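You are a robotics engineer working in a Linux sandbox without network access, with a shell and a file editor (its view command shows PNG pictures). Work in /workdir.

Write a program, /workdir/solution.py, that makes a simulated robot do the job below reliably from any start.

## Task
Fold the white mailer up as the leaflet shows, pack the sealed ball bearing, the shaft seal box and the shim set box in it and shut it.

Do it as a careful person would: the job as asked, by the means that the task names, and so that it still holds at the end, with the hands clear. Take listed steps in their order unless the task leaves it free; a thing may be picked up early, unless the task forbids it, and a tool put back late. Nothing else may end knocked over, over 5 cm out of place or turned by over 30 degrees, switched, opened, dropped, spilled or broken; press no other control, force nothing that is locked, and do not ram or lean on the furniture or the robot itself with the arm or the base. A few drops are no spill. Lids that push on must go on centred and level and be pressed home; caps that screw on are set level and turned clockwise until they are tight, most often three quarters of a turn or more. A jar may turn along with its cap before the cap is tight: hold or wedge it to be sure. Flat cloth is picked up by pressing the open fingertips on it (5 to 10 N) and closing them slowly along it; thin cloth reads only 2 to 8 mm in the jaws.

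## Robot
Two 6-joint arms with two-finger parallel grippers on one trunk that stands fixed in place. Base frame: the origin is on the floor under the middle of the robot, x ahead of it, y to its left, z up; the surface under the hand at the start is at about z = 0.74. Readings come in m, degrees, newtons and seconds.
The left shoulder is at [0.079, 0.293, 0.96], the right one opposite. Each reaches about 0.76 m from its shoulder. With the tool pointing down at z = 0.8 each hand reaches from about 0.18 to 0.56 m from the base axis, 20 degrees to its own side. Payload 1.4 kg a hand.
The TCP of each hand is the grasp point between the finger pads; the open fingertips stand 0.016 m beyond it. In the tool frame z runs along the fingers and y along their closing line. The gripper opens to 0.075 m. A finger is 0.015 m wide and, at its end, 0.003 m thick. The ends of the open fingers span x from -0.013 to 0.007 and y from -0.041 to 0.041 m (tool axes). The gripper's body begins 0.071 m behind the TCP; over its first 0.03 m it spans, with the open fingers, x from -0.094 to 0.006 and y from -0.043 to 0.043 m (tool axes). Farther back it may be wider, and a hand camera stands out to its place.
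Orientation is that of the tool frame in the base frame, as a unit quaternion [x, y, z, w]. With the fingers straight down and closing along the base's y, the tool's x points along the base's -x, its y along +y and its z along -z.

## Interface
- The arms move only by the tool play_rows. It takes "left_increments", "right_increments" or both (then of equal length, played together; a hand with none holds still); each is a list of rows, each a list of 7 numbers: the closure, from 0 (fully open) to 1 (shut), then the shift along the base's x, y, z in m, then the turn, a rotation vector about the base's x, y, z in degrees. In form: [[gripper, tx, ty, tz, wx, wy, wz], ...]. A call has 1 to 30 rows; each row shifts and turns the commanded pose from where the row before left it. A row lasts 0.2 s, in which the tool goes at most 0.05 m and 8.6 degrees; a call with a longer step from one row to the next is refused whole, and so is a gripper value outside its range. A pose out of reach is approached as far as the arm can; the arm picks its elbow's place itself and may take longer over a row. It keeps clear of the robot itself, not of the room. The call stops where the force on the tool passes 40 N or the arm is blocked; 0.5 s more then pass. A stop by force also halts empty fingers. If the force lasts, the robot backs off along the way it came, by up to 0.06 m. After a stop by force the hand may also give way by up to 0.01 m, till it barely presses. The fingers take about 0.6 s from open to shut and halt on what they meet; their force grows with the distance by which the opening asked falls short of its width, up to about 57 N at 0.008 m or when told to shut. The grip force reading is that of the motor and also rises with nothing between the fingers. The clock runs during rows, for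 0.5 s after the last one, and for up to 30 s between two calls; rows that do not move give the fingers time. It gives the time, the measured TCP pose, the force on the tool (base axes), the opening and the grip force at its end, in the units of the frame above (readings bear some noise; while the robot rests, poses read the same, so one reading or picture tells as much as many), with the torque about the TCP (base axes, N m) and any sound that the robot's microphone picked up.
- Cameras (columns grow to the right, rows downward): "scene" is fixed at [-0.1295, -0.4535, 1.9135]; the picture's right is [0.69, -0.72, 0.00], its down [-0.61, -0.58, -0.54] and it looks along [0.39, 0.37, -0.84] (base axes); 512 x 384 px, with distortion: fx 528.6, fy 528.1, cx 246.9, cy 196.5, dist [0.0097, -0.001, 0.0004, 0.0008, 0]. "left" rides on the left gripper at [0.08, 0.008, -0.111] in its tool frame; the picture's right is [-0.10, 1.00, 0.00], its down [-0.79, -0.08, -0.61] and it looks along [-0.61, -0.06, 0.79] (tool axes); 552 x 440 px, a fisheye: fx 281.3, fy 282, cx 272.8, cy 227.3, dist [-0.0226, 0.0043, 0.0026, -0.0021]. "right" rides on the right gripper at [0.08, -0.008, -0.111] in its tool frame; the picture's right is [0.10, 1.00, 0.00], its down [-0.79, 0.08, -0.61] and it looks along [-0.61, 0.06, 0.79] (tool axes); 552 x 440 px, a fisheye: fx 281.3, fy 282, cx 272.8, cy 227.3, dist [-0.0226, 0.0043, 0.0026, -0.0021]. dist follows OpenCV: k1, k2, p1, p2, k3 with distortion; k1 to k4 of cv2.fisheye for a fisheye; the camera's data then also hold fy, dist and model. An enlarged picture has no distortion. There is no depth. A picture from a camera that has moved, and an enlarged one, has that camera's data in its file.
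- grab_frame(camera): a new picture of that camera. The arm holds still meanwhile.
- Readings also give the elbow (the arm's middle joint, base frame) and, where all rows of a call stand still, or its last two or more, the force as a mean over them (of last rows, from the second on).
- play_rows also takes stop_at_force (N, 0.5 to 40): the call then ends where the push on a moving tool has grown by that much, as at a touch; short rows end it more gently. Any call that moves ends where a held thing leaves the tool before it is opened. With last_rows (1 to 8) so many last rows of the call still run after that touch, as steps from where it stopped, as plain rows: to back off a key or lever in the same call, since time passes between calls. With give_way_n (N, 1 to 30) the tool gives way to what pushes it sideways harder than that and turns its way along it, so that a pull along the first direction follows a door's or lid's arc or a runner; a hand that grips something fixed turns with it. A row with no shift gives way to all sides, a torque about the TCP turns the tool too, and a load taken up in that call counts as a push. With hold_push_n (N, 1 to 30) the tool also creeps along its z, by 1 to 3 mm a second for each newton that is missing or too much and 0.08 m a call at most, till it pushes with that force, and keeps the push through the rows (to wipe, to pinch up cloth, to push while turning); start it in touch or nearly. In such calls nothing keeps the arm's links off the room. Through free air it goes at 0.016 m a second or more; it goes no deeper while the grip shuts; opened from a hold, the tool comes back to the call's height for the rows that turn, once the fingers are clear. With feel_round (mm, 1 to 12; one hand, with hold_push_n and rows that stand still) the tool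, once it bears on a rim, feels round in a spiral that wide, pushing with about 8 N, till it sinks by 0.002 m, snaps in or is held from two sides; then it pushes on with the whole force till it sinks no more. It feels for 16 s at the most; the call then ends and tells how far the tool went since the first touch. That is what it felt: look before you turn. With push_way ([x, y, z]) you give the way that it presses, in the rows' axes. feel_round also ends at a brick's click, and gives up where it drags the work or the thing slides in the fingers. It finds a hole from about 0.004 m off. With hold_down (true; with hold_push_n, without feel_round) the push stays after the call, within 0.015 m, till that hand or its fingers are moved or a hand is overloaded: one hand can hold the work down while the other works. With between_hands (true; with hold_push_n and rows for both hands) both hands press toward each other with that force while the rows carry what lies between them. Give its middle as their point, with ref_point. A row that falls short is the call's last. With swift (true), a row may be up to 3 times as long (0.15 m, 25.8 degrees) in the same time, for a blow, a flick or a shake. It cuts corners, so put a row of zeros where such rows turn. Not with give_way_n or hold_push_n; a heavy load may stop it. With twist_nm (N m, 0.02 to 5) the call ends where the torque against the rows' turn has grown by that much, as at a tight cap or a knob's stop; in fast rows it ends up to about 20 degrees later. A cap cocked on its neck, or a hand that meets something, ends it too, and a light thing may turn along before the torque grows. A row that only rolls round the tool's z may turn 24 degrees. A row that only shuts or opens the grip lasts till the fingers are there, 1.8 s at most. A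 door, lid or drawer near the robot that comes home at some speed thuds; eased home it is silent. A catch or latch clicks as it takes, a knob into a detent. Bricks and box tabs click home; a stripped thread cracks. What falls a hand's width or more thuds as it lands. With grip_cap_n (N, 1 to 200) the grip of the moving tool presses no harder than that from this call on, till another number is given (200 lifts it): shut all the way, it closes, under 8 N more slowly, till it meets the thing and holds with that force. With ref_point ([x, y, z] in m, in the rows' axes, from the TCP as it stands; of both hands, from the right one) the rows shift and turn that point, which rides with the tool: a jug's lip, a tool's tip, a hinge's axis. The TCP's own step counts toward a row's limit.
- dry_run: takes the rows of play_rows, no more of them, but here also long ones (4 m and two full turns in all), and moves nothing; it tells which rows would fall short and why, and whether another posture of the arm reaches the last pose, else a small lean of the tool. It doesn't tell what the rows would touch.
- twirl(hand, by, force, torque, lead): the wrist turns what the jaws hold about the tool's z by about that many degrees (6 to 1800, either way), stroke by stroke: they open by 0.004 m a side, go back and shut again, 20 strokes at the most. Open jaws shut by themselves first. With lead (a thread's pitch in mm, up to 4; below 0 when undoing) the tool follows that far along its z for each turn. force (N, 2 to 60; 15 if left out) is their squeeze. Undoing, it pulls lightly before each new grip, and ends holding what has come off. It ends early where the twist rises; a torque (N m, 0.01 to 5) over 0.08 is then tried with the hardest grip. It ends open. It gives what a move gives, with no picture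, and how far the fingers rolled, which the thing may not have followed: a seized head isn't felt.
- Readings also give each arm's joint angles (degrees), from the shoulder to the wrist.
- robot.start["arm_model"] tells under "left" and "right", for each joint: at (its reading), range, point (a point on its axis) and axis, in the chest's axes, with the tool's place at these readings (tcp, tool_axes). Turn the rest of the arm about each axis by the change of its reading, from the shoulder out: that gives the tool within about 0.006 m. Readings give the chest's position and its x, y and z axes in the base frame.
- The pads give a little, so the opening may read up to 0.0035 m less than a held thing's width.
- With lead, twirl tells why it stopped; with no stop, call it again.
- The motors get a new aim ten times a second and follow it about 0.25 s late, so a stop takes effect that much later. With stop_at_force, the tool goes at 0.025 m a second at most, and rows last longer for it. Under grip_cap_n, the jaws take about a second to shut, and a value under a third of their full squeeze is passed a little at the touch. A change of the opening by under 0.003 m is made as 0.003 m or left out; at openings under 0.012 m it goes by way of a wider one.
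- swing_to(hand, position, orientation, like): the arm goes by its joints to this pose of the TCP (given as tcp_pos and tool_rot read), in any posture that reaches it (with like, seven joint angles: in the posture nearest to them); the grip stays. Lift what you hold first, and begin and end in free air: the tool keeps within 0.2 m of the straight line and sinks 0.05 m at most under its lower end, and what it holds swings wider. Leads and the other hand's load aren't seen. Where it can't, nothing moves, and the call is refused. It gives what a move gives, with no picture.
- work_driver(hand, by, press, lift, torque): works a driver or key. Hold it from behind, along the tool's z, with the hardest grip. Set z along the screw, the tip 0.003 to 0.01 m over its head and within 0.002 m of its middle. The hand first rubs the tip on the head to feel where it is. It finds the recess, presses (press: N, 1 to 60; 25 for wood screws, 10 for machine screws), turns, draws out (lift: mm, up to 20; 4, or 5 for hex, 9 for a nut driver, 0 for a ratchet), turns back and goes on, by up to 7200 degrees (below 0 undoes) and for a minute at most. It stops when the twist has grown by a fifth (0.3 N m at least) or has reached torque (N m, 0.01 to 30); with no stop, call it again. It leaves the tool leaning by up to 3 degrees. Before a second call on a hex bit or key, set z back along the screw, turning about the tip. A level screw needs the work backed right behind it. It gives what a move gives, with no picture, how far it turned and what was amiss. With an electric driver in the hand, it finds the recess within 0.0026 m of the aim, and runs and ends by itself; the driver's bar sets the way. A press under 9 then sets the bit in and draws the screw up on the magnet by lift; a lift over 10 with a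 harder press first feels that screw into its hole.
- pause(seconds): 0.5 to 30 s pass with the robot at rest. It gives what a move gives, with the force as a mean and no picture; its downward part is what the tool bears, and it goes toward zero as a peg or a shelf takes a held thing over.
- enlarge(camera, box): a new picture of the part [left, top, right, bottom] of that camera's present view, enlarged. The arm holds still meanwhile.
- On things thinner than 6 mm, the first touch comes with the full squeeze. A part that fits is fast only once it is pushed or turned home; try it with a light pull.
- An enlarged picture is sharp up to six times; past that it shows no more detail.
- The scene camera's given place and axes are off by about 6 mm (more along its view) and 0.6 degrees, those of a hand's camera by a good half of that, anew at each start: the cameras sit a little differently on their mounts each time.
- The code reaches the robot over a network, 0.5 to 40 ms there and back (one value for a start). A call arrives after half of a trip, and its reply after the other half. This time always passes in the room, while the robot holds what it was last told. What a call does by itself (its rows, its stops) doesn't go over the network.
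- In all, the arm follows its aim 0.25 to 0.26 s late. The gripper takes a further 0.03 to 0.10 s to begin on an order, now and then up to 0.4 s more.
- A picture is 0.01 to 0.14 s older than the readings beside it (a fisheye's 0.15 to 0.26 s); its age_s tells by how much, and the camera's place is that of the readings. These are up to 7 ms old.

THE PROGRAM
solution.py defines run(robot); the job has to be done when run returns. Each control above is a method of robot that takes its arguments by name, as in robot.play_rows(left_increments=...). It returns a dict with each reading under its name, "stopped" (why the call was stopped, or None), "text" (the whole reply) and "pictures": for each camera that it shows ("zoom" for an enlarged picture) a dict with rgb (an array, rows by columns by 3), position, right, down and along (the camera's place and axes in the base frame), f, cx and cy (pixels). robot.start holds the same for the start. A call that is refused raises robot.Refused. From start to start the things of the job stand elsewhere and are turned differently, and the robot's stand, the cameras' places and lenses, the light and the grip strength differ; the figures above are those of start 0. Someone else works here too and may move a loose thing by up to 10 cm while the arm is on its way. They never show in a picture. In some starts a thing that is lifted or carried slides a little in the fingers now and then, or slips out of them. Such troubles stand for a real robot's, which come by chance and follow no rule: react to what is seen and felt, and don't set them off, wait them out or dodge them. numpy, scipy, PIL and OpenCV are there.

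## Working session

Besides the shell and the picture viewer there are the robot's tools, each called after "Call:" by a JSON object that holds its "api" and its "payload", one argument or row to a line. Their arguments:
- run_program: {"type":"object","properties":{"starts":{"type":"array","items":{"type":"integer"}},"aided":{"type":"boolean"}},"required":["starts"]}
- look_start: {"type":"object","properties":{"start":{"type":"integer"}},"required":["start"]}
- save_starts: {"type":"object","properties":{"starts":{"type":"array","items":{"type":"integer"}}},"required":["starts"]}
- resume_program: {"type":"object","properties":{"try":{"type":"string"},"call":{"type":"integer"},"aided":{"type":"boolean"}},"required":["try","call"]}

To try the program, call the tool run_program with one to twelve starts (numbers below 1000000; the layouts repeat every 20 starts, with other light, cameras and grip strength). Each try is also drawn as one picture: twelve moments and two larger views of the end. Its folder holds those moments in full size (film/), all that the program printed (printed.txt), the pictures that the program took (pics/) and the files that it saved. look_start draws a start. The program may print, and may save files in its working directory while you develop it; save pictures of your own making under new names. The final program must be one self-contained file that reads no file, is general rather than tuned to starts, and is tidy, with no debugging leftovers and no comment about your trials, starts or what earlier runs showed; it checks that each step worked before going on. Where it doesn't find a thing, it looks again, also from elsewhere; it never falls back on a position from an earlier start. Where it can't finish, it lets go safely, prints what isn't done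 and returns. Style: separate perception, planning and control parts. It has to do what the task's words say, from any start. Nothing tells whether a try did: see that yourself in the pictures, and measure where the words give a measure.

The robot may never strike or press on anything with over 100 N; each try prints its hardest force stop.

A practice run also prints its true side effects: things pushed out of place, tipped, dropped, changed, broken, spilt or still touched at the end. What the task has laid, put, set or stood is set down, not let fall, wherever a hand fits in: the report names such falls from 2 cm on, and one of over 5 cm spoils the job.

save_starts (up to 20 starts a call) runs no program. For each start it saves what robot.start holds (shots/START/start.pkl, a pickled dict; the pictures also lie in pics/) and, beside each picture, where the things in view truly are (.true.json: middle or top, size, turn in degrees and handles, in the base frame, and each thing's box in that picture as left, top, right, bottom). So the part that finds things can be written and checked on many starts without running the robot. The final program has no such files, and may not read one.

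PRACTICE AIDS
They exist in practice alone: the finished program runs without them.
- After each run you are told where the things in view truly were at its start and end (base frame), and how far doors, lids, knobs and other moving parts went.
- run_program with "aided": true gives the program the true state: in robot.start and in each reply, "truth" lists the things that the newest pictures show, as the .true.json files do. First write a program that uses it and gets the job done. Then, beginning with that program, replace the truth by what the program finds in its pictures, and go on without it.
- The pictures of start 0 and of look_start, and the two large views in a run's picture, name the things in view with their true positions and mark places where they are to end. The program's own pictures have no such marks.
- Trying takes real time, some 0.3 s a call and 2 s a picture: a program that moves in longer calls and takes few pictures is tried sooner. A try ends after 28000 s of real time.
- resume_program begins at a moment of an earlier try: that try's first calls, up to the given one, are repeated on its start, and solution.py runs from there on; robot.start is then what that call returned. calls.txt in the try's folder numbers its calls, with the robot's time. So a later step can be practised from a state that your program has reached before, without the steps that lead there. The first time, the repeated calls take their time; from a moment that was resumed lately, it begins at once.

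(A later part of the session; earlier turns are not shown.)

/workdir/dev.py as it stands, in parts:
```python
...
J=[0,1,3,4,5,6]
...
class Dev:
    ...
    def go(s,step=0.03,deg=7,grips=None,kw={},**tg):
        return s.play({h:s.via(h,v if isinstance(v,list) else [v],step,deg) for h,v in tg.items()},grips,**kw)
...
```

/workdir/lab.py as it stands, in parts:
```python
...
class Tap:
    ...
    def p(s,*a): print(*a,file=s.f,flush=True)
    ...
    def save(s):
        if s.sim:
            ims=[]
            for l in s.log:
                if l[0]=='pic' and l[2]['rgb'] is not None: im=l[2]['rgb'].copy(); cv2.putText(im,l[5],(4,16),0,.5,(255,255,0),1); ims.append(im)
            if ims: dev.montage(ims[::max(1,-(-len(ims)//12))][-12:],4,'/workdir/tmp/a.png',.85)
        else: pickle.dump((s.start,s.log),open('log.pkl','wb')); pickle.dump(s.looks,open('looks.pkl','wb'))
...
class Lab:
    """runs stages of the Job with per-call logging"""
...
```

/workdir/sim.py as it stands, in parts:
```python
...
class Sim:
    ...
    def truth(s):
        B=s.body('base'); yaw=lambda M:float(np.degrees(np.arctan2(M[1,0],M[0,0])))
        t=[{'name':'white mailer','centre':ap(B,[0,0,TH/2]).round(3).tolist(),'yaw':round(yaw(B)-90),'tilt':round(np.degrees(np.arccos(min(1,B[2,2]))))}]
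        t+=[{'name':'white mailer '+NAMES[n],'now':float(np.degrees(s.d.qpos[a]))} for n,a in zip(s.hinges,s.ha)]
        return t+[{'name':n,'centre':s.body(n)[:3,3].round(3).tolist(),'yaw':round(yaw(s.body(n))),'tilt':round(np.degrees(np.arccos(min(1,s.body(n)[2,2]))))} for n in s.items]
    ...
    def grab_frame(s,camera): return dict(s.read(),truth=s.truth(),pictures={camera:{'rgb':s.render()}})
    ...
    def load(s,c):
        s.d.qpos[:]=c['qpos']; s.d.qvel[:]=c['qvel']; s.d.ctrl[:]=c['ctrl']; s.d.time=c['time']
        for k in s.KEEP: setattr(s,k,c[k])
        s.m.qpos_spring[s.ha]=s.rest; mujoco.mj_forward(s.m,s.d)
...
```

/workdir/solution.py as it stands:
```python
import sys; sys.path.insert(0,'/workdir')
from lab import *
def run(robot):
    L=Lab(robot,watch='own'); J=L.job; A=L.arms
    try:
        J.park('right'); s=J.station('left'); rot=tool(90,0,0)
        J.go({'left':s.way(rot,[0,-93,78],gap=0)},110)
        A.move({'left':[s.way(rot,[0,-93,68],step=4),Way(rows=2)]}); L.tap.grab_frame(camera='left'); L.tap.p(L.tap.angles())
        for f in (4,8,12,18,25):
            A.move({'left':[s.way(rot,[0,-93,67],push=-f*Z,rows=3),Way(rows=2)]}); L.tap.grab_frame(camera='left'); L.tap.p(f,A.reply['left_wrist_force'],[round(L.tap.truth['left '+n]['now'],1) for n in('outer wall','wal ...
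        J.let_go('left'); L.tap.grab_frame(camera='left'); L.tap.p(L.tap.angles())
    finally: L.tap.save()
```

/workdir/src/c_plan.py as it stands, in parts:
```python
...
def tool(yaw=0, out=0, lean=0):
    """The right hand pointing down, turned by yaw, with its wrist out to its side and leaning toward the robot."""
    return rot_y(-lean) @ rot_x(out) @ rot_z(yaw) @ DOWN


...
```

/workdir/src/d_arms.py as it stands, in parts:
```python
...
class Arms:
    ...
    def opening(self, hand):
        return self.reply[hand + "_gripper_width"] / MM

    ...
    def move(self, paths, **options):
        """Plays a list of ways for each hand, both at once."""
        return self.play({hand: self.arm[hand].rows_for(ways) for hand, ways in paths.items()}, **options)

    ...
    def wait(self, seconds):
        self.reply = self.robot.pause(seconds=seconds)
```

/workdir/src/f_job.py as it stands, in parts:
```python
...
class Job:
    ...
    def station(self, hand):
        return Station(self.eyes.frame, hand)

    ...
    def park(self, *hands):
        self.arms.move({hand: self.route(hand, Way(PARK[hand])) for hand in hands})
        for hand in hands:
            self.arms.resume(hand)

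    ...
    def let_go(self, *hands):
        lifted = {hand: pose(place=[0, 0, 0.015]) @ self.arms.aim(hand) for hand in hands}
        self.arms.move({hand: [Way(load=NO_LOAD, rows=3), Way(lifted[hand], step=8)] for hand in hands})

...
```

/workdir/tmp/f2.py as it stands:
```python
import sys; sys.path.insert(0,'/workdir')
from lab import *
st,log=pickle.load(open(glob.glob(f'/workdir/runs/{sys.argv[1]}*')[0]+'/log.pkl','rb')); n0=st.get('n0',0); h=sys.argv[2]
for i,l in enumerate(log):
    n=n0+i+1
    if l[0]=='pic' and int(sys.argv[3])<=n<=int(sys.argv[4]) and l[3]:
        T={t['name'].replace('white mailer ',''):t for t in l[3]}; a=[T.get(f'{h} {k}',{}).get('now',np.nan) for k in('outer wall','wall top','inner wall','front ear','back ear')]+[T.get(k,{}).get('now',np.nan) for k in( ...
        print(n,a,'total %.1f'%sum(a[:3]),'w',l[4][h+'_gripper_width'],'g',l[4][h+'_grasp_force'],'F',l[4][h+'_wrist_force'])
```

```bash
cd /workdir && cat sim.py; ls runs | tail -20; tail -40 runs/041_start11/log.txt | cut -c1-200
```

```text
"""own rough offline model (from measurements) with a fake robot API, for checking motions"""
import mujoco, pickle, copy
from dev import *
from model import PANELS, NAMES, TH
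from scipy.spatial import ConvexHull
f=lambda v:' '.join(f'{x:.6g}' for x in np.ravel(v))
def boxv(a,b): return np.array([[x,y,z] for x in (a[0],b[0]) for y in (a[1],b[1]) for z in (a[2],b[2])],float)
def cylv(c,r,z0,z1,n=10): return np.array([[c[0]+r*np.cos(t),c[1]+r*np.sin(t),z] for t in np.arange(n)*2*np.pi/n for z in (z0,z1)])
FING=np.array([(-5,0,16),(7,0,16),(-5,2.6,16),(7,2.6,16),(7,0,-60),(7,24,-48),(7,24,-60),(-85,0,-52),(-85,24,-52),(-85,0,-60),(-85,24,-60)],float)
HAND={'palm':boxv((-94,-43,-88),(6,43,-62)),'motor':cylv((-44.5,0),29,-200,-88),'stick':boxv((-16,-5,-116),(70,5,-106)),'cam':boxv((68,-14,-124),(96,14,-96))}
HL={'F':190,'B':190,'L':175,'T':165,'FE':57,'BE':57,'O':123,'I':117,'W':110}
class Refused(Exception): pass
class Sim:
    Refused=Refused
    def __init__(s,pose=(.33,0,0),err=0.,seed=0,share=.62,stiff=1.15,mu=.7,items=(),start=11):
        rng=np.random.default_rng(seed); st=pickle.load(open(f'/workdir/shots/{start}/start.pkl','rb')); s.model=st['arm_model']
        s.kin={h:Kin(st['arm_model'][h],np.array([0,0,.96])) for h in HANDS}; s.share=share
        s.off={h:np.radians(rng.normal(0,1,6)*err*np.array([.15,.1,.12,.3,.3,.3])) for h in HANDS}
        s.V={}; A=[]; act=[]; eq=[]; W=[]
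        def mesh(n,V,extra=''): s.V[n]=np.array(V); A.append(f'<mesh name="{n}" vertex="{f(V)}"/>'); return f'<geom name="{n}" type="mesh" mesh="{n}" {extra}/>'
        for h,bit in zip(HANDS,(2,4)):
            K=s.kin[h]; x=''; ct=f'contype="{bit}" conaffinity="1" priority="1"'
            for j in range(6):
                x+=f'<body name="{h}{j}" gravcomp="1"><inertial pos="{f(K.pt[min(j+1,5)])}" mass="{[.5,1,.7,.3,.3,.4][j]}" diaginertia=".001 .001 .001"/><joint name="{h}{j}" pos="{f(K.pt[j])}" axis="{f(K.ax[j])}" armature=".03" damping="{[5,5,5,1,1,1][j]}" frictionloss="{DEAD[j]*KP[j]}" solimpfriction=".999 .9999 .001" solreffriction=".004 1"/>'
                act.append(f'<position name="{h}{j}" joint="{h}{j}" kp="{KP[j]}"/>')
            for n,V in HAND.items(): x+=mesh(f'{h[0]}_{n}',ap(K.M,V/1e3),ct+' friction=".5"')
            for sg,n in ((1,'p'),(-1,'m')):
                x+=f'<body name="{h}{n}" gravcomp="1"><inertial pos="{f(K.M[:3,3])}" mass=".05" diaginertia="1e-5 1e-5 1e-5"/><joint name="{h}{n}" type="slide" axis="{f(sg*K.M[:3,1])}" range="0 .0375" solreflimit=".004 1" solimplimit=".99 .999 .001" damping="300" armature=".2"/>'+mesh(f'{h[0]}_f{n}',ap(K.M,FING*[1,sg,1]/1e3),ct+f' friction="{mu} .005" condim="4"')+'</body>'
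                act.append(f'<position name="{h}{n}" joint="{h}{n}" kp="14000" forcerange="-57 57"/>')
            eq.append(f'<joint joint1="{h}p" joint2="{h}m" solref=".004 1" solimp=".99 .999 .001"/>'); W.append(x+'</body>'*6)
        s.hinges=[n for n in PANELS if n!='base']; s.M0=np.array([stiff*HL[n if n in HL else ('I' if n[1:]=='T' else n[1:])]/1e3 for n in s.hinges]); s.k=s.M0/np.radians(6); s.emax=np.full(len(s.k),np.radians(6))
        def body(n):
            par,pt,ax,out=PANELS[n]; V=np.array([(u/1e3,v/1e3,z) for u,v in out for z in (0,TH)])
            if n[1:] in ('T','I'): V[:,1]=np.sign(V[:,1])*np.clip(abs(V[:,1]),*((.1615,.1679) if n[1]=='T' else (.168,.2287)))
            g=mesh('c_'+n,V,'density="1750" friction=".43"')
            if par is None: x=f'<body name="base" gravcomp=".9" pos="{pose[0]} {pose[1]} .74" euler="0 0 {np.radians(pose[2])}"><joint type="free" name="card" armature="0"/>'
            else:
                k=s.k[s.hinges.index(n)]; x=f'<body name="{n}" gravcomp=".9"><joint name="{n}" pos="{pt[0]/1e3} {pt[1]/1e3} {TH/2}" axis="{ax[0]} {ax[1]} 0" stiffness="{k}" damping="{k*.1}" armature="2e-5" frictionloss="{k*.06}" solimpfriction=".9999 .9999 .001" solreffriction=".004 1" range="-2.2 3.08"/>'
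            return x+g+''.join(body(c) for c in PANELS if PANELS[c][0]==n)+'</body>'
        W.append(body('base')); s.items=[i[0] for i in items]
        for n,p,yaw in items:
            V,ms={'sealed ball bearing':(cylv((0,0),27.5,-10,10,16),.2),'shaft seal box':(boxv((-25,-25,-9),(25,25,9)),.03),'shim set box':(boxv((-35,-20,-8.5),(35,20,8.5)),.05)}[n]
            W.append(f'<body name="{n}" pos="{p[0]} {p[1]} .7505" euler="0 0 {np.radians(yaw)}"><freejoint/>'+mesh('i_'+n,V/1e3,f'mass="{ms}" friction=".45"')+'</body>')
        xml=f'''<mujoco><compiler angle="radian" autolimits="true"/><option timestep=".001" integrator="implicitfast" cone="elliptic" impratio="10"/><default><geom solref=".005 1" solimp=".98 .995 .001"/></default><asset>{''.join(A)}</asset>
<worldbody><geom name="table" type="plane" size="1 1 .1" pos="0 0 .74" friction=".43"/>{''.join(W)}</worldbody><contact>{''.join(f'<exclude body1="base" body2="{a}{b}"/>' for a in 'lr' for b in ('FE','BE'))}</contact><equality>{''.join(eq)}</equality><actuator>{''.join(act)}</actuator></mujoco>'''
        s.m=m=mujoco.MjModel.from_xml_string(xml); s.d=d=mujoco.MjData(m)
        s.qa={h:[m.joint(f'{h}{j}').qposadr[0] for j in range(6)] for h in HANDS}; s.ca={h:m.actuator(f'{h}0').id for h in HANDS}
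        s.ha=np.array([m.joint(n).qposadr[0] for n in s.hinges]); s.hj=np.array([m.joint(n).id for n in s.hinges]); s.hd=m.jnt_dofadr[s.hj]; n=len(s.ha); s.rest=np.zeros(n); s.anchor=np.zeros(n); s.sg=np.ones(n); s.latched=set()
        s.q={h:s.kin[h].q0.copy() for h in HANDS}; s.cmd={h:s.kin[h].M.copy() for h in HANDS}; s.w={h:.0375 for h in HANDS}
        for h in HANDS:
            d.qpos[s.qa[h]]=s.off[h]; d.ctrl[s.ca[h]:s.ca[h]+6]=s.off[h]; d.ctrl[s.ca[h]+6:s.ca[h]+8]=.0375
            for n in 'pm': d.qpos[m.joint(h+n).qposadr[0]]=.0375
        s.ims=[]; s.touch={}; s.view=(-35,30); s.warn=set(); s.step(5); s.start=dict(s.read(),arm_model=s.model,truth=s.truth(),sim=True)
    def step(s,n=1):
        m,d=s.m,s.d
        for _ in range(n):
            mujoco.mj_step(m,d,20); th=d.qpos[s.ha]; y=np.radians(17)
            flip=(th-s.rest)*s.sg<-y; s.anchor[flip]=s.rest[flip]; s.sg[flip]*=-1
            s.rest=s.sg*np.maximum(s.sg*s.rest,s.sg*s.anchor+s.share*(s.sg*(th-s.anchor)-y)); m.qpos_spring[s.ha]=s.rest
            s.emax=np.maximum(s.emax,abs(th-s.rest)); k=s.M0*(.75+.25*s.emax/np.radians(45))/s.emax; m.jnt_stiffness[s.hj]=k; m.dof_damping[s.hd]=k*.1+2e-3; m.dof_frictionloss[s.hd]=k*.06
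            for sd in 'lr':
                ix=[s.hinges.index(sd+c) for c in 'OTI']
                if sd not in s.latched and th[ix].sum()>4.3:
                    p=ap(inv(s.body('base')),ap(s.body(sd+'I'),[0,(.229 if sd=='l' else -.229),TH/2]))
                    if abs(abs(p[1])-.0917)<.005 and p[2]<.008 and abs(th[ix[0]]-np.pi/2)<.12: s.latched.add(sd)
                if sd in s.latched:
                    m.qpos_spring[s.ha[ix]]=np.pi/2
                    for i in ix: m.jnt_stiffness[m.joint(s.hinges[i]).id]=5; m.dof_damping[m.joint(s.hinges[i]).dofadr[0]]=.05
    def contacts(s):
        out={}; F=np.zeros(6)
        for i in range(s.d.ncon):
            c=s.d.contact[i]; a,b=sorted(s.m.geom(g).name for g in c.geom)
            if b=='table' and a[0] in 'ci': continue
            mujoco.mj_contactForce(s.m,s.d,i,F); out[a+'|'+b]=out.get(a+'|'+b,0)+F[0]
        return out
    def body(s,n): b=s.d.body(n); return T(b.xmat.reshape(3,3),b.xpos)
    def read(s):
        r={'time':s.d.time,'stopped':None,'text':'','chest position':[0,0,.96]}
        for h in HANDS:
            q=s.d.qpos[s.qa[h]]+s.kin[h].q0-s.off[h]; M=s.kin[h].fk(q); a=np.zeros(7); a[J]=np.degrees(q)
            r.update({h+'_tcp_pos':M[:3,3].round(4),h+'_tool_rot':Rot.from_matrix(M[:3,:3]).as_quat(),h+'_joint angles':a.round(1),h+'_wrist_force':np.zeros(3),h+'_wrist_torque':np.zeros(3),h+'_gripper_width':round(float(s.d.joint(h+'p').qpos[0]+s.d.joint(h+'m').qpos[0]),4)})
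        return r
    def truth(s):
        B=s.body('base'); yaw=lambda M:float(np.degrees(np.arctan2(M[1,0],M[0,0])))
        t=[{'name':'white mailer','centre':ap(B,[0,0,TH/2]).round(3).tolist(),'yaw':round(yaw(B)-90),'tilt':round(np.degrees(np.arccos(min(1,B[2,2]))))}]
        t+=[{'name':'white mailer '+NAMES[n],'now':float(np.degrees(s.d.qpos[a]))} for n,a in zip(s.hinges,s.ha)]
        return t+[{'name':n,'centre':s.body(n)[:3,3].round(3).tolist(),'yaw':round(yaw(s.body(n))),'tilt':round(np.degrees(np.arccos(min(1,s.body(n)[2,2]))))} for n in s.items]
    def clear(s):
        segs={}
        for h in HANDS:
            M,p,a=s.kin[h].chain(s.q[h]); L=[(p[2],p[3],.035),(p[3],p[4],.04),(ap(M,[-.0445,0,-.19]),ap(M,[-.0445,0,-.09]),.03),(p[4],p[4]-a[4]*.05*np.sign(a[4]@(p[5]-p[4])),.035)]
            P=[(x+(y-x)*t,r) for x,y,r in L for t in np.linspace(0,1,6)]+[(x,0.) for x in ap(M,[[x,y,z] for x in (-.094,-.044,.006) for y in (-.043,0,.043) for z in (-.06,-.088)]+[[0,0,.016],[.04,0,-.111]])]+[(ap(M,[.082,0,-.111]),.014)]
            segs[h]=(np.array([x for x,r in P]),np.array([r for x,r in P]))
            X,r=segs[h]
            if ((X[:,0]-r<.165)&(X[:,2]-r<.895)).any(): s.warn.add('plank '+h)
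            if ((X[:,2]-r<.745)&(r>.02)).any(): s.warn.add('table '+h)
        (X,r),(Y,q)=segs['left'],segs['right']; return (np.linalg.norm(X[:,None]-Y,axis=2)-r[:,None]-q).min()
    def play_rows(s,left_increments=None,right_increments=None,grip_cap_n=None,**kw):
        rows={h:v for h,v in (('left',left_increments),('right',right_increments)) if v}; n=len(list(rows.values())[0]); d=s.d; gap=1
        for h in rows:
            if grip_cap_n: s.m.actuator_forcerange[s.ca[h]+6:s.ca[h]+8,0]=-min(57,grip_cap_n)
        for i in range(n):
            q0=dict(s.q); wg={}
            for h,R in rows.items():
                r=np.array(R[i]); C=s.cmd[h]; s.cmd[h]=T(rvd(r[4:])@C[:3,:3],C[:3,3]+r[1:4]); s.q[h],e=s.kin[h].ik(s.cmd[h],s.q[h]); wg[h]=(1-r[0])*.0375-(.004 if r[0]>=1 else 0)
                if e>2e-3: s.warn.add('reach '+h)
            for h in rows:
                if hasattr(s,'arms'): w,_=s.arms.arm[h].chain.torques(s.q[h],np.zeros(6)); ix=[s.m.joint(f'{h}{j}').dofadr[0] for j in range(6)]; s.m.dof_frictionloss[ix]=KP*np.radians(np.array([.42,.6,.75,.95,1.05,.75])+np.array([.06,.1,.06,.2,.2,.2])*abs(w-d.qfrc_actuator[ix]*.8))
            for k in range(10):
                for h in rows:
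                    d.ctrl[s.ca[h]:s.ca[h]+6]=q0[h]+(s.q[h]-q0[h])*(k+1)/10-s.kin[h].q0+s.off[h]; s.w[h]+=np.clip(wg[h]-s.w[h],-.00125,.00125); d.ctrl[s.ca[h]+6:s.ca[h]+8]=s.w[h]
                s.step()
            gap=min(gap,s.clear())
            for k,v in s.contacts().items(): s.touch[k]=max(v,s.touch.get(k,0))
        for k in range(25):
            for h in rows: s.w[h]+=np.clip(wg[h]-s.w[h],-.00125,.00125); d.ctrl[s.ca[h]+6:s.ca[h]+8]=s.w[h]
            s.step()
        if gap<.03: s.warn.add(f'arms {gap*1e3:.0f}')
        return s.read()
    def pause(s,seconds): s.step(10); return s.read()
    def grab_frame(s,camera): return dict(s.read(),truth=s.truth(),pictures={camera:{'rgb':s.render()}})
    def report(s):
        t=' '.join(f'{k.replace("c_","").replace("base","b").replace("table","tb").replace("_f","")}:{v:.0f}' for k,v in s.touch.items() if v>.5 and 'fm|' +k[-4:-2]+'fp' not in k)+(' WARN '+str(s.warn) if s.warn else ''); s.touch={}; s.warn=set(); return t
    def render(s,W=420,H=360,sc=900):
        az,el=np.radians(s.view); fw=np.array([np.cos(el)*np.cos(az),np.cos(el)*np.sin(az),-np.sin(el)]); rt=unit(np.cross(fw,[0,0,1])); R=np.array([rt,np.cross(fw,rt),fw]); c=s.body('base')[:3,3]+[.03,0,.07]
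        im=np.full((H,W,3),(50,95,65),np.uint8); zb=np.full((H,W),9.); idb=np.zeros((H,W),int)
        if not hasattr(s,'hull'): s.hull={n:ConvexHull(V) for n,V in s.V.items()}
        for gi,(n,V) in enumerate(s.V.items()):
            M=s.body(s.m.body(s.m.geom(n).bodyid[0]).name); X=(ap(M,V)-c)@R.T; P=X[:,:2]*sc+[W/2,H/2]; col=np.array({'c':(240,235,220),'l':(90,110,200),'r':(200,100,90),'i':(220,200,40)}[n[0]])
            for t,e in zip(s.hull[n].simplices,s.hull[n].equations):
                N=R@M[:3,:3]@e[:3]
                if N[2]>-1e-3: continue
                x0,y0=np.maximum(P[t].min(0).astype(int),0); x1,y1=np.minimum(P[t].max(0).astype(int)+2,[W,H])
                if x1<=x0 or y1<=y0: continue
                mk=np.zeros((y1-y0,x1-x0),np.uint8); cv2.fillConvexPoly(mk,((P[t]-[x0,y0])*16).astype(np.int32),1,shift=4); yy,xx=np.mgrid[y0:y1,x0:x1]
                z=np.clip(X[t[0],2]-(N[0]*(xx-P[t[0],0])+N[1]*(yy-P[t[0],1]))/sc/N[2],X[t,2].min(),X[t,2].max()); k=(mk>0)&(z<zb[y0:y1,x0:x1])
                zb[y0:y1,x0:x1][k]=z[k]; idb[y0:y1,x0:x1][k]=gi+1; im[y0:y1,x0:x1][k]=col*(.55+.45*max(0,N@unit([.4,-.6,-.7])))
        im[1:,1:][(idb[1:,1:]!=idb[:-1,1:])|(idb[1:,1:]!=idb[1:,:-1])]=20
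        return im
    KEEP=('rest','anchor','sg','latched','emax','q','cmd','w')
    def snap(s): return copy.deepcopy(dict(qpos=s.d.qpos,qvel=s.d.qvel,ctrl=s.d.ctrl,time=s.d.time,**{k:getattr(s,k) for k in s.KEEP}))
    def load(s,c):
        s.d.qpos[:]=c['qpos']; s.d.qvel[:]=c['qvel']; s.d.ctrl[:]=c['ctrl']; s.d.time=c['time']
        for k in s.KEEP: setattr(s,k,c[k])
        s.m.qpos_spring[s.ha]=s.rest; mujoco.mj_forward(s.m,s.d)
    def swing_to(s,hand,position,orientation,like=None): return s.read()
if __name__=='__main__':
    t=time.time(); s=Sim(); s.step(100); print(time.time()-t); t=time.time(); s.step(100); print('2 s sim:',time.time()-t,s.truth()[:3]); montage([s.render()],1,'/workdir/tmp/a.png')
027_start11
028_start11
029_start11
030_start11
031_start11
032_start11
033_start11
034_start11
035_start11
035_start16
035_start18
036_start11
036_start6
037_start11
038_start11
039_start11
040_start11
041_start11
042_start11
043_start11
-- rollL
[178] go r(-0,-40,18) e(-0,-0,1) w0 l(7,206,14) e(2,-1,1) w56 BW=72 FW=84 LBE=83 LFE=84 L=-64 RBE=83 RFE=83 RLW=42 box=372,-2,1,y-1,t0 
[182] hold r(0,-39,7) e(0,1,1) w0 box=372,-2,0,y-1,t0 
[184] 53 l(5,199,8) e(0,-2,1) w56  
[186] 54 x1.0+0 l(5,192,44) e(-1,-5,4) w56 LIW=11 LOW=7 LWT=11 
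[188] 54 x0.9-1 l(4,176,70) e(-1,-5,0) w56 LIW=15 LOW=14 LWT=21 
[190] 54 x0.8-1 l(5,147,92) e(-0,-10,-1) w56 LOW=20 LWT=42 
[192] 54 x0.7-2 l(5,143,96) e(-0,-6,-2) w56 LIW=13 LOW=24 
[194] 55 l(4,195,67) e(-2,-2,1) w56 LIW=1 LOW=6 LWT=18 
[196] 153 l(-9,219,10) e(-1,-0,1) w0  
[198] 154 x1.0+0 l(-8,197,52) e(0,-2,3) w0 LIW=4 LOW=18 LWT=25 
[200] 154 x0.9-2 l(-8,171,81) e(1,-0,-0) w0 LIW=6 LOW=32 LWT=31 
[202] 154 x1.0-1 l(-9,144,100) e(-2,0,1) w15 LOW=51 LWT=33 
[204] 154 x1.0-1 l(-8,114,103) e(-2,-0,1) w39 LFE=86 LOW=71 
[206] 154 x1.0-0 l(-6,89,92) e(-1,-3,3) w63 LBE=86 LFE=88 LIW=10 LOW=82 LWT=38 
[208] 154 x1.0+0 l(-7,79,71) e(-3,-2,1) w74 LBE=96 LFE=90 LIW=12 LOW=90 LWT=43 
[210] 154 x1.0-0 l(-7,74,57) e(-2,-2,3) w74 LBE=98 LIW=17 LWT=57 
[212] go r(31,-100,87) e(-1,1,-1) w27 LIW=20 
[216] 160 r(25,-99,44) e(-4,-0,-0) w2 BW=89 LBE=90 LWT=62 box=372,-1,0,y-2,t0 
[218] 161 x1.0+0 l(-6,74,42) e(-0,1,-2) w64 LFE=92 LWT=83 
[220] 161 x1.0-0 l(-7,72,35) e(-1,-1,-0) w55 LIW=28 LOW=88 LWT=90 
[222] 161 x1.0-0 l(-7,74,27) e(0,-3,2) w44 LFE=90 LIW=44 LWT=93 box=373,-2,1,y-2,t0 
[224] 161 x1.1+0 l(-9,79,17) e(-1,-3,-1) w36 LIW=58 box=373,-3,1,y-2,t0 
  NOTE 225 ['stopped in row 8 (left hand): the held thing left the tool; the commanded pose is now the measured one'] [("left joints allow a turn about the tool's z of", [160.0, -80.0])]
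[226] 162 l(-9,90,13) e(0,0,0) w11 LIW=109 LOW=90 LWT=69 box=373,-5,1,y-1,t0 
[228] 163 l(-9,90,13) e(-1,0,0) w9  
[230] 164 l(-9,90,13) e(-1,0,0) w9  
[232] 165 l(-9,89,12) e(-0,-1,-1) w9  
[234] 166 l(-8,90,14) e(1,-0,1) w29 LIW=107 
[236] 168 l(-8,90,86) e(1,0,3) w29 r(5,-103,76) e(-2,-2,-7) w24 box=373,-5,0,y-1,t0 
  LOOK[240] True m390 sp1.2 at 364,-1,y-0 off -9,4,y0.8 BW=70/89 L=-58/-64 LFE=86/90 LBE=82/90 LOW=90/90 LWT=23/70 LIW=160/107 RLW=-83/42 3.2s
== rollL done: call 241 t=397 BW=89 FW=84 LBE=90 LFE=90 LIW=107 LOW=90 LWT=70 L=-64 RBE=84 RFE=83 RLW=42 box=373,-5,0,y-1,t0
```

```bash
cd /workdir && python3 tmp/f2.py 041 left 218 240; python3 - <<'E'
import sys; sys.path.insert(0,'/workdir')
from lab import *
st,log=pickle.load(open('/workdir/runs/041_start11/log.pkl','rb'))
l=[x for x in log if x[0]=='pic'][-1]
for t in l[3]:
    if 'left' in t['name'] or t['name']=='white mailer': print(t)
E
ls runs/042_start11 runs/043_start11; cat runs/043_start11/log.txt | cut -c1-200; cat runs/043_start11/printed.txt | head -30
```

```text
218 [89.3, 82.9, 20.4, 91.7, 89.5, 83.2, nan] total 192.6 w 0.0645 g 1.2 F [-0.2, -0.1, 0.8]
220 [88.5, 90.2, 28.3, 90.8, 89.5, 84.2, nan] total 207.0 w 0.0554 g 0.3 F [-1.6, 0.3, 1.4]
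222 [88.3, 93.3, 44.2, 89.5, 89.4, 84.8, nan] total 225.8 w 0.0444 g 1.2 F [-1.7, 0.5, 3.6]
224 [88.8, 94.5, 57.7, 89.9, 89.5, 85.1, nan] total 241.0 w 0.0359 g 0.5 F [-1.7, 0.0, 2.2]
226 [89.9, 69.4, 108.8, 89.6, 89.6, 84.5, nan] total 268.1 w 0.0108 g 4.1 F [-0.3, 2.0, 0.6]
228 [90.0, 69.6, 110.5, 89.6, 89.6, 84.5, nan] total 270.1 w 0.0086 g 37.5 F [-2.4, 0.3, -0.2]
230 [90.0, 69.6, 110.5, 89.6, 89.6, 84.5, nan] total 270.1 w 0.0086 g 37.4 F [-1.7, 0.6, -0.3]
232 [90.0, 69.7, 110.4, 89.6, 89.6, 84.5, nan] total 270.1 w 0.0086 g 37.2 F [2.6, -1.8, 14.6]
234 [89.7, 69.6, 107.0, 89.5, 89.6, 84.5, nan] total 266.3 w 0.0295 g 0.0 F [-0.4, 1.3, -0.1]
236 [89.7, 69.6, 107.0, 89.5, 89.6, 84.5, nan] total 266.3 w 0.0295 g 0.0 F [0.2, 0.6, -1.7]
239 [89.7, 69.6, 107.0, 89.5, 89.6, nan, nan] total 266.3 w 0.075 g 0.1 F [-0.3, -0.1, -0.1]
240 [89.7, 69.6, 107.0, 89.5, 89.6, nan, nan] total 266.3 w 0.075 g 0.1 F [-0.3, -0.1, -0.1]
{'name': 'white mailer', 'centre': [0.373, -0.005, 0.741], 'size': [0.196, 0.123, 0.003], 'yaw': -91.0, 'tilt': 0, 'foot_top_z': [0.74, 0.743]}
{'name': 'white mailer left wall top', 'centre': [0.375, 0.09, 0.806], 'moves': 'turns', 'axis': [1.0, -0.02, 0.0], 'pivot': [0.375, 0.094, 0.805], 'now': 69.6, 'shut_open': [90.0, 0.0]}
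{'name': 'white mailer left front ear', 'centre': [0.338, 0.091, 0.774], 'handles': [[0.36, 0.091, 0.772]], 'moves': 'turns', 'axis': [0.1, 0.0, -1.0], 'pivot': [0.31, 0.091, 0.774], 'now': 89.5, 'shut_open': [90.0, 0.0]}
{'name': 'white mailer left inner wall', 'centre': [0.375, 0.085, 0.776], 'handles': [[0.375, 0.084, 0.753]], 'moves': 'turns', 'axis': [1.0, -0.02, 0.0], 'pivot': [0.375, 0.087, 0.807], 'now': 107.0, 'shut_open': [90.0, 0.0]}
{'name': 'white mailer left outer wall', 'centre': [0.375, 0.094, 0.773], 'moves': 'turns', 'axis': [1.0, -0.02, 0.0], 'pivot': [0.375, 0.093, 0.741], 'now': 89.7, 'shut_open': [90.0, 0.0]}
{'name': 'white mailer left back ear', 'centre': [0.409, 0.09, 0.772], 'handles': [[0.387, 0.09, 0.768]], 'moves': 'turns', 'axis': [0.0, 0.0, 1.0], 'pivot': [0.437, 0.089, 0.774], 'now': 89.6, 'shut_open': [90.0, 0.0]}
{'name': 'white mailer left lid wing', 'centre': [0.492, 0.103, 0.831], 'handles': [[0.504, 0.126, 0.837]], 'moves': 'turns', 'axis': [0.9, -0.02, 0.44], 'pivot': [0.489, 0.08, 0.83], 'now': 0.0, 'shut_open': [90.0, 0.0]}
runs/042_start11:
calls.txt
film
film.png
log.pkl
log.txt
looks.pkl
pics
printed.txt
solution.py

runs/043_start11:
calls.txt
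film
film.png
log.pkl
log.txt
looks.pkl
pics
printed.txt
solution.py
[243] go l(-0,91,78) e(-0,-2,0) w0 BW=90 FW=84 LBE=90 LFE=90 LIW=107 LOW=90 LWT=70 L=-64 RBE=84 RFE=83 RLW=42 box=373,-5,0,y-1,t0 
[248] 8 l(1,92,69) e(1,-1,1) w0  
BW=90 FW=84 LBE=90 LFE=90 LIW=107 LOW=90 LWT=70 L=-64 RBE=84 RFE=83 RLW=42 box=373,-5,0,y-1,t0
[251] 10 l(1,92,68) e(1,-1,1) w0  
4 [-0.2, 0.1, 4.5] [89.7, 69.8, 106.8]
[254] 10 l(1,92,68) e(1,-1,1) w0  
8 [0.0, 0.0, 9.5] [89.7, 70.0, 106.6]
[257] 10 l(2,92,68) e(2,-1,1) w0  
12 [0.5, -1.5, 14.7] [89.7, 70.2, 106.3]
[260] 10 l(1,92,68) e(1,-1,1) w0  
18 [-0.1, -0.6, 20.2] [89.7, 70.4, 106.1]
[263] 10 l(-0,94,66) e(-0,1,-1) w0 box=373,-5,1,y-1,t0 
25 [1.0, -0.8, 26.1] [89.6, 70.5, 105.9]
BW=90 FW=84 LBE=90 LFE=90 LIW=107 LOW=90 LWT=70 L=-64 RBE=84 RFE=83 RLW=42 box=373,-5,0,y-1,t0
```

```bash
cd /workdir && ls start0/pics; ls runs/042_start11/pics | head; cat tmp/x7.py
```

```text
000_left.json
000_left.png
000_right.json
000_right.png
000_scene.json
000_scene.png
288_right.json
288_right.png
289_zoom.json
289_zoom.png
290_right.json
290_right.png
291_zoom.json
291_zoom.png
292_right.json
292_right.png
import sys; sys.path.insert(0,'/workdir')
from lab import *
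def zoom(L,h,uvz,r=40):
    v=L.eyes.view(h); p=v.project(apply(L.eyes.frame,np.array(uvz)*MM)); return L.tap.enlarge(camera=h,box=[int(p[0]-r*1.25),int(p[1]-r),int(p[0]+r*1.25),int(p[1]+r)])
def run(robot):
    L=Lab(robot); J=L.job; A=L.arms
    try:
        J.park('left'); s=J.station('right')
        J.go({'right':s.way(tool(90,10,0),[0,20,80],gap=OPEN)},110)
        zoom(L,'right',[-32,91,3],30); zoom(L,'right',[32,91,3],30); zoom(L,'right',[0,91,30],90)
        J.go({'right':s.way(tool(0,0,0),[-10,85,80],gap=OPEN)},110)
        zoom(L,'right',[-59,94,62],25)
    finally: L.tap.save()
```

```bash
cd /workdir
cat > tmp/x9.py <<'E'
import sys; sys.path.insert(0,'/workdir')
from lab import *
def run(robot):
    L=Lab(robot,watch=None); J=L.job; A=L.arms
    def st(tag):
        L.tap.grab_frame(camera='left'); a=[round(L.tap.truth['left '+n]['now'],1) for n in('outer wall','wall top','inner wall')]
        L.tap.p(tag,a,round(sum(a),1),'w',A.opening('left'),'g',A.reply['left_grasp_force'],A.reply['left_wrist_force']); return a[1]>80
    try:
        J.park('right'); s=J.station('left'); rot=tool(0,0,8)
        J.go({'left':s.way(rot,[-8,-91,80],gap=30)},110)
        A.move({'left':[s.way(rot,[-8,-91,14],step=12),Way(rows=2)]}); st('down')
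        for cap in (4,7,11,16):
            A.move({'left':[Way(gap=0),Way(rows=8)]},grip_cap_n=cap); st(f'cap {cap}')
            A.wait(1.5)
            if st('wait'): break
            A.move({'left':[Way(gap=24,rows=3)]})
            if st('open'): break
        A.move({'left':[Way(gap=24,rows=3)]}); st('end')
    finally: L.tap.save()
E
cp tmp/x9.py solution.py
```

```text
(no output)
```

Call:
{"api": "resume_program", "payload": {
  "try": "041_start11",
  "call": 241,
  "aided": true
}}

```text
start 11: the program ran to its end; ended at 434 s after 30 calls; force stops 0; side effects: kit mailer left side is still touched; kit mailer left inner is still touched; picture: runs/044_start11/film.png
truly, at the start (base frame, m): white mailer middle [0.331, -0.001, 0.741], turned -90.0 degrees; sealed ball bearing middle [0.477, 0.334, 0.75], turned -121.0 degrees; white mailer inside top [0.335, -0.001, 0.743], turned -90.0 degrees; shaft seal box middle [0.584, -0.193, 0.749], turned -78.0 degrees; shim set box middle [0.42, -0.291, 0.748], turned 17.0 degrees; white mailer right outer wall middle [0.331, -0.131, 0.741], turned to 0.0 degrees (shut 90.0, open 0.0); white mailer right wall top middle [0.331, -0.166, 0.741], turned to 0.0 degrees (shut 90.0, open 0.0); white mailer right front ear middle [0.239, -0.123, 0.741], turned to -0.0 degrees (shut 90.0, open 0.0); white mailer right inner wall middle [0.331, -0.2, 0.741], turned to 0.0 degrees (shut 90.0, open 0.0); white mailer right back ear middle [0.423, -0.123, 0.741], turned to 0.0 degrees (shut 90.0, open 0.0); white mailer left front ear middle [0.24, 0.122, 0.741], turned to -0.0 degrees (shut 90.0, open 0.0); white mailer front wall middle [0.238, -0.001, 0.741], turned to 0.0 degrees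 (shut 90.0, open 0.0); white mailer left outer wall middle [0.331, 0.129, 0.741], turned to 0.0 degrees (shut 90.0, open 0.0); white mailer left wall top middle [0.331, 0.164, 0.741], turned to 0.0 degrees (shut 90.0, open 0.0); white mailer back wall middle [0.424, -0.001, 0.741], turned to -0.0 degrees (shut 90.0, open 0.0); white mailer left inner wall middle [0.332, 0.198, 0.741], turned to 0.0 degrees (shut 90.0, open 0.0)
truly, at the end (base frame, m): white mailer middle [0.372, 0.001, 0.741], turned -92.0 degrees; sealed ball bearing middle [0.477, 0.334, 0.75], turned -121.0 degrees; white mailer inside top [0.376, 0.001, 0.743], turned -92.0 degrees; shaft seal box middle [0.584, -0.193, 0.749], turned -78.0 degrees; shim set box middle [0.42, -0.291, 0.748], turned 17.0 degrees; white mailer left inner wall middle [0.376, 0.086, 0.777], turned to 96.0 degrees (shut 90.0, open 0.0); white mailer left outer wall middle [0.377, 0.1, 0.773], turned to 88.9 degrees (shut 90.0, open 0.0); white mailer left front ear middle [0.339, 0.098, 0.774], turned to 89.4 degrees (shut 90.0, open 0.0); white mailer left wall top middle [0.377, 0.097, 0.806], turned to 69.7 degrees (shut 90.0, open 0.0); white mailer front wall middle [0.308, 0.004, 0.773], turned to 84.3 degrees (shut 90.0, open 0.0); white mailer back wall middle [0.437, -0.002, 0.773], turned to 84.4 degrees (shut 90.0, open 0.0); white mailer left lid wing middle [0.502, 0.106, 0.826], turned to 0.0 degrees (shut 90.0, open 0.0); white mailer lid middle [0.496, -0.004, 0.826], turned to -63.2 degrees (shut 90.0, open 0.0); white mailer right front ear middle [0.331, -0.096, 0.774], turned to 82.9 degrees (shut 90.0, open 0.0); white mailer right back ear middle [0.405, -0.099, 0.774], turned to 83.1 degrees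 (shut 90.0, open 0.0); white mailer right outer wall middle [0.367, -0.129, 0.741], turned to -0.0 degrees (shut 90.0, open 0.0)
truly, parts that move: white mailer right outer wall turns from 90 (shut) to 0 (open) degrees: 0 at the start, 0 to 0.1 on the way, -0 at the end; white mailer right wall top turns from 90 (shut) to 0 (open) degrees: 0 at the start, 0 to 0.2 on the way, 0.2 at the end; white mailer right front ear turns from 90 (shut) to 0 (open) degrees: -0 at the start, -0 to 83.2 on the way, 82.9 at the end; white mailer right inner wall turns from 90 (shut) to 0 (open) degrees: 0 at the start, 0 to 0.3 on the way, 0.3 at the end; white mailer right back ear turns from 90 (shut) to 0 (open) degrees: 0 at the start, 0 to 83.6 on the way, 83.1 at the end; white mailer left front ear turns from 90 (shut) to 0 (open) degrees: -0 at the start, -0 to 89.6 on the way, 89.4 at the end; white mailer front wall turns from 90 (shut) to 0 (open) degrees: 0 at the start, 0 to 84.5 on the way, 84.3 at the end; white mailer left outer wall turns from 90 (shut) to 0 (open) degrees: 0 at the start, 0 to 90 on the way, 88.9 at the end
```

```bash
cd /workdir && cat runs/044_start11/log.txt | cut -c1-220
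```

```text
[243] go l(-7,91,80) e(1,-0,0) w30 BW=90 FW=84 LBE=90 LFE=90 LIW=107 LOW=90 LWT=70 L=-64 RBE=84 RFE=83 RLW=42 box=373,-5,0,y-1,t0 
[244] 11 l(-9,91,14) e(-1,-0,0) w30  
down [89.7, 69.6, 107.0] 266.3 w 30.4 g 0.1 [0.7, -0.3, 0.7]
[246] 13 l(-10,91,13) e(-2,0,-1) w12 box=373,-5,1,y-1,t0 
cap 4 [89.8, 69.5, 107.8] 267.1 w 11.9 g 2.8 [-0.5, 1.3, 0.7]
wait [89.8, 69.5, 107.8] 267.1 w 11.9 g 1.7 [-0.3, 0.9, 0.5]
[250] 16 l(-10,91,13) e(-2,0,-1) w24 box=373,-5,0,y-1,t0 
open [89.7, 69.5, 107.1] 266.3 w 24.2 g 0.1 [0.3, 0.7, 0.7]
[252] 13 l(-10,91,13) e(-2,0,-1) w9 LIW=110 box=373,-6,1,y-1,t0 
cap 7 [90.0, 69.8, 110.2] 270.0 w 9.2 g 6.0 [0.1, 1.2, 0.6]
wait [90.0, 69.8, 110.2] 270.0 w 9.2 g 5.9 [0.5, -0.1, 1.4]
[256] 16 l(-10,91,13) e(-2,0,-1) w24 box=373,-6,0,y-1,t0 
open [89.9, 69.5, 109.3] 268.7 w 24.2 g 0.1 [0.6, 0.2, 0.5]
[258] 13 l(-10,91,13) e(-2,0,-1) w9 box=373,-6,1,y-1,t0 
cap 11 [90.0, 69.9, 110.2] 270.1 w 9.0 g 14.4 [-0.1, 0.2, 1.0]
wait [90.0, 69.9, 110.2] 270.1 w 9.0 g 13.8 [0.1, 1.2, 0.6]
[262] 16 l(-10,91,13) e(-2,1,-1) w24 LIW=96 box=372,1,1,y-2,t0 
open [88.9, 69.9, 95.5] 254.3 w 24.2 g 1.1 [-0.5, 0.2, 1.2]
[264] 13 l(-9,92,13) e(-1,1,-1) w9 BW=87 LIW=111 box=373,-6,1,y-1,t0 
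cap 16 [90.0, 69.5, 110.6] 270.1 w 8.6 g 33.5 [1.1, 0.1, 1.7]
wait [90.0, 69.5, 110.6] 270.1 w 8.6 g 33.7 [0.6, -0.8, 2.5]
[268] 16 l(-9,91,13) e(-1,0,-1) w24 BW=84 LIW=96 box=372,1,0,y-2,t0 
open [88.9, 69.7, 96.0] 254.6 w 24.0 g 1.0 [0.5, 0.4, 0.2]
[270] 18 l(-9,91,13) e(-1,0,-1) w24  
end [88.9, 69.7, 96.0] 254.6 w 24.0 g 0.4 [0.4, -0.1, 0.9]
```

```bash
cd /workdir && cat > tmp/x9.py <<'E'
import sys; sys.path.insert(0,'/workdir')
from lab import *
def run(robot):
    L=Lab(robot,watch=None); J=L.job; A=L.arms
    def st(tag):
        L.tap.grab_frame(camera='left'); a=[round(L.tap.truth['left '+n]['now'],1) for n in('outer wall','wall top','inner wall')]
        L.tap.p(tag,a,round(sum(a),1),'w',A.opening('left'),'g',A.reply['left_grasp_force'],A.reply['left_wrist_force']); return a[1]>75
    try:
        J.park('right'); s=J.station('left'); rot=tool(0,0,8)
        J.go({'left':s.way(rot,[-8,-91,80],gap=30)},110)
        for cap in (7,10):
            A.move({'left':[s.way(rot,[-8,-91,22],step=12),Way(rows=2)]}); st('down')
            A.move({'left':[Way(gap=0),Way(rows=8)]},grip_cap_n=cap); st(f'cap {cap}')
            A.move({'left':[s.way(rot,[-8,-91,19],push=-1.4*cap*Z,rows=4)]}); st('push1')
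            A.move({'left':[s.way(rot,[-8,-91,10],push=-1.4*cap*Z,rows=4)]}); st('push2')
            A.move({'left':[Way(load=NO_LOAD,rows=2),Way(gap=30,rows=3)]})
            if st('open'): break
        A.move({'left':[s.way(rot,[-8,-91,85],gap=30)]},grip_cap_n=200); st('up'); rot=tool(90,0,0)
        J.go({'left':s.way(rot,[0,-91,78],gap=0)},80)
        A.move({'left':[s.way(rot,[0,-91,68],step=4),Way(rows=2)]}); st('touch')
        for f in (5,10,18,28):
            A.move({'left':[s.way(rot,[0,-91,66],push=-f*Z,rows=3),Way(rows=2)]}); st(f'press {f}')
        J.let_go('left'); st('end')
    finally: L.tap.save()
E
cp tmp/x9.py solution.py
```

```text
(no output)
```

Call:
{"api": "resume_program", "payload": {
  "try": "041_start11",
  "call": 241,
  "aided": true
}}

```text
start 11: the program ran to its end; ended at 431 s after 30 calls; force stops 0; side effects: none; picture: runs/045_start11/film.png
truly, at the start (base frame, m): white mailer middle [0.331, -0.001, 0.741], turned -90.0 degrees; sealed ball bearing middle [0.477, 0.334, 0.75], turned -121.0 degrees; white mailer inside top [0.335, -0.001, 0.743], turned -90.0 degrees; shaft seal box middle [0.584, -0.193, 0.749], turned -78.0 degrees; shim set box middle [0.42, -0.291, 0.748], turned 17.0 degrees; white mailer right outer wall middle [0.331, -0.131, 0.741], turned to 0.0 degrees (shut 90.0, open 0.0); white mailer right wall top middle [0.331, -0.166, 0.741], turned to 0.0 degrees (shut 90.0, open 0.0); white mailer right front ear middle [0.239, -0.123, 0.741], turned to -0.0 degrees (shut 90.0, open 0.0); white mailer right inner wall middle [0.331, -0.2, 0.741], turned to 0.0 degrees (shut 90.0, open 0.0); white mailer right back ear middle [0.423, -0.123, 0.741], turned to 0.0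 degrees (shut 90.0, open 0.0); white mailer left front ear middle [0.24, 0.122, 0.741], turned to -0.0 degrees (shut 90.0, open 0.0); white mailer front wall middle [0.238, -0.001, 0.741], turned to 0.0 degrees (shut 90.0, open 0.0); white mailer left outer wall middle [0.331, 0.129, 0.741], turned to 0.0 degrees (shut 90.0, open 0.0); white mailer left wall top middle [0.331, 0.164, 0.741], turned to 0.0 degrees (shut 90.0, open 0.0); white mailer back wall middle [0.424, -0.001, 0.741], turned to -0.0 degrees (shut 90.0, open 0.0); white mailer left inner wall middle [0.332, 0.198, 0.741], turned to 0.0 degrees (shut 90.0, open 0.0)
truly, at the end (base frame, m): white mailer middle [0.373, -0.005, 0.742], turned -91.0 degrees; sealed ball bearing middle [0.477, 0.334, 0.75], turned -121.0 degrees; white mailer inside top [0.377, -0.005, 0.743], turned -91.0 degrees; shaft seal box middle [0.584, -0.193, 0.749], turned -78.0 degrees; shim set box middle [0.42, -0.291, 0.748], turned 17.0 degrees; white mailer left wall top middle [0.375, 0.09, 0.805], turned to 88.7 degrees (shut 90.0, open 0.0); white mailer left inner wall middle [0.375, 0.086, 0.774], turned to 90.7 degrees (shut 90.0, open 0.0); white mailer left outer wall middle [0.375, 0.093, 0.773], turned to 89.6 degrees (shut 90.0, open 0.0); white mailer left lid wing middle [0.493, 0.103, 0.831], turned to 0.0 degrees (shut 90.0, open 0.0); white mailer front wall middle [0.311, -0.004, 0.773], turned to 87.9 degrees (shut 90.0, open 0.0); white mailer back wall middle [0.435, -0.006, 0.773], turned to 89.0 degrees (shut 90.0, open 0.0); white mailer lid middle [0.49, -0.007, 0.83], turned to -63.5 degrees (shut 90.0, open 0.0); white mailer right front ear middle [0.336, -0.103, 0.773], turned to 83.1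 degrees (shut 90.0, open 0.0); white mailer right back ear middle [0.406, -0.104, 0.772], turned to 83.5 degrees (shut 90.0, open 0.0); white mailer tuck flap middle [0.569, -0.009, 0.868], turned to 0.0 degrees (shut 90.0, open 0.0); white mailer right lid wing middle [0.482, -0.112, 0.845], turned to 42.4 degrees (shut 90.0, open 0.0)
truly, parts that move: white mailer right outer wall turns from 90 (shut) to 0 (open) degrees: 0 at the start, 0 to 0.1 on the way, -0 at the end; white mailer right wall top turns from 90 (shut) to 0 (open) degrees: 0 at the start, 0 to 0.2 on the way, 0.2 at the end; white mailer right front ear turns from 90 (shut) to 0 (open) degrees: -0 at the start, -0 to 83.2 on the way, 83.1 at the end; white mailer right inner wall turns from 90 (shut) to 0 (open) degrees: 0 at the start, 0 to 0.3 on the way, 0.3 at the end; white mailer right back ear turns from 90 (shut) to 0 (open) degrees: 0 at the start, 0 to 83.6 on the way, 83.5 at the end; white mailer left front ear turns from 90 (shut) to 0 (open) degrees: -0 at the start, -0 to 89.8 on the way, 89.5 at the end; white mailer front wall turns from 90 (shut) to 0 (open) degrees: 0 at the start, 0 to 87.9 on the way, 87.9 at the end; white mailer left outer wall turns from 90 (shut) to 0 (open) degrees: 0 at the start, 0 to 90.2 on the way, 89.6 at the end
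```

```bash
cd /workdir && cat runs/045_start11/log.txt | cut -c1-220
```

```text
[243] go l(-7,91,80) e(1,-0,0) w30 BW=90 FW=84 LBE=90 LFE=90 LIW=107 LOW=90 LWT=70 L=-64 RBE=84 RFE=83 RLW=42 box=373,-5,0,y-1,t0 
[244] 12 l(-9,91,22) e(-1,-0,0) w30  
down [89.7, 69.6, 107.0] 266.3 w 30.4 g 0.1 [0.6, -0.2, 0.7]
[246] 13 l(-10,92,20) e(-2,1,-2) w9 LIW=110 box=373,-5,1,y-1,t0 
cap 7 [90.0, 69.7, 110.3] 270.0 w 9.2 g 6.6 [-1.1, 1.5, 1.0]
[248] 14 l(-9,90,17) e(-1,-1,-2) w10 LIW=102 LWT=79 box=373,-5,0,y-1,t0 
push1 [90.0, 78.8, 101.5] 270.3 w 9.5 g 8.3 [-0.5, -0.2, 9.4]
  NOTE 250 ['heard: click, click'] [('heard', 'click, click')]
[250] 15 l(-9,90,8) e(-1,-1,-2) w10 LIW=100 
push2 [90.2, 79.9, 100.5] 270.6 w 9.5 g 8.5 [0.6, -0.5, 10.7]
[252] 16 l(-7,90,8) e(1,-1,-2) w30 FW=87 
open [89.6, 79.5, 99.8] 268.9 w 30.4 g 0.0 [0.0, 0.6, -0.2]
[254] 18 l(-5,89,87) e(3,-2,2) w30  
up [89.6, 79.5, 99.8] 268.9 w 30.4 g 0.1 [-0.5, 0.1, -1.4]
[256] go l(1,90,79) e(1,-1,1) w0  
[260] 20 l(1,90,68) e(1,-1,0) w0  
touch [89.6, 79.5, 99.8] 268.9 w 0.0 g 43.7 [0.0, 0.6, 1.1]
[262] 22 l(1,89,67) e(1,-2,1) w0  
press 5 [89.7, 79.5, 99.8] 269.0 w 0.0 g 43.1 [1.3, -0.5, 7.7]
[264] 22 l(1,89,67) e(1,-2,1) w0  
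press 10 [89.7, 79.5, 99.8] 269.0 w 0.0 g 43.5 [0.1, -0.3, 11.5]
[266] 22 l(1,89,66) e(1,-2,-0) w0 LIW=91 LWT=90 box=373,-5,1,y-1,t0 
press 18 [89.6, 89.5, 90.9] 270.0 w 0.0 g 43.2 [0.8, -2.6, 20.4]
[268] 22 l(-1,91,62) e(-1,-0,-4) w0  
press 28 [89.6, 89.8, 90.6] 270.0 w 0.0 g 43.1 [0.5, -1.2, 27.5]
end [89.6, 88.7, 90.7] 269.0 w 0.0 g 43.1 [-0.8, -0.5, -1.4]
```

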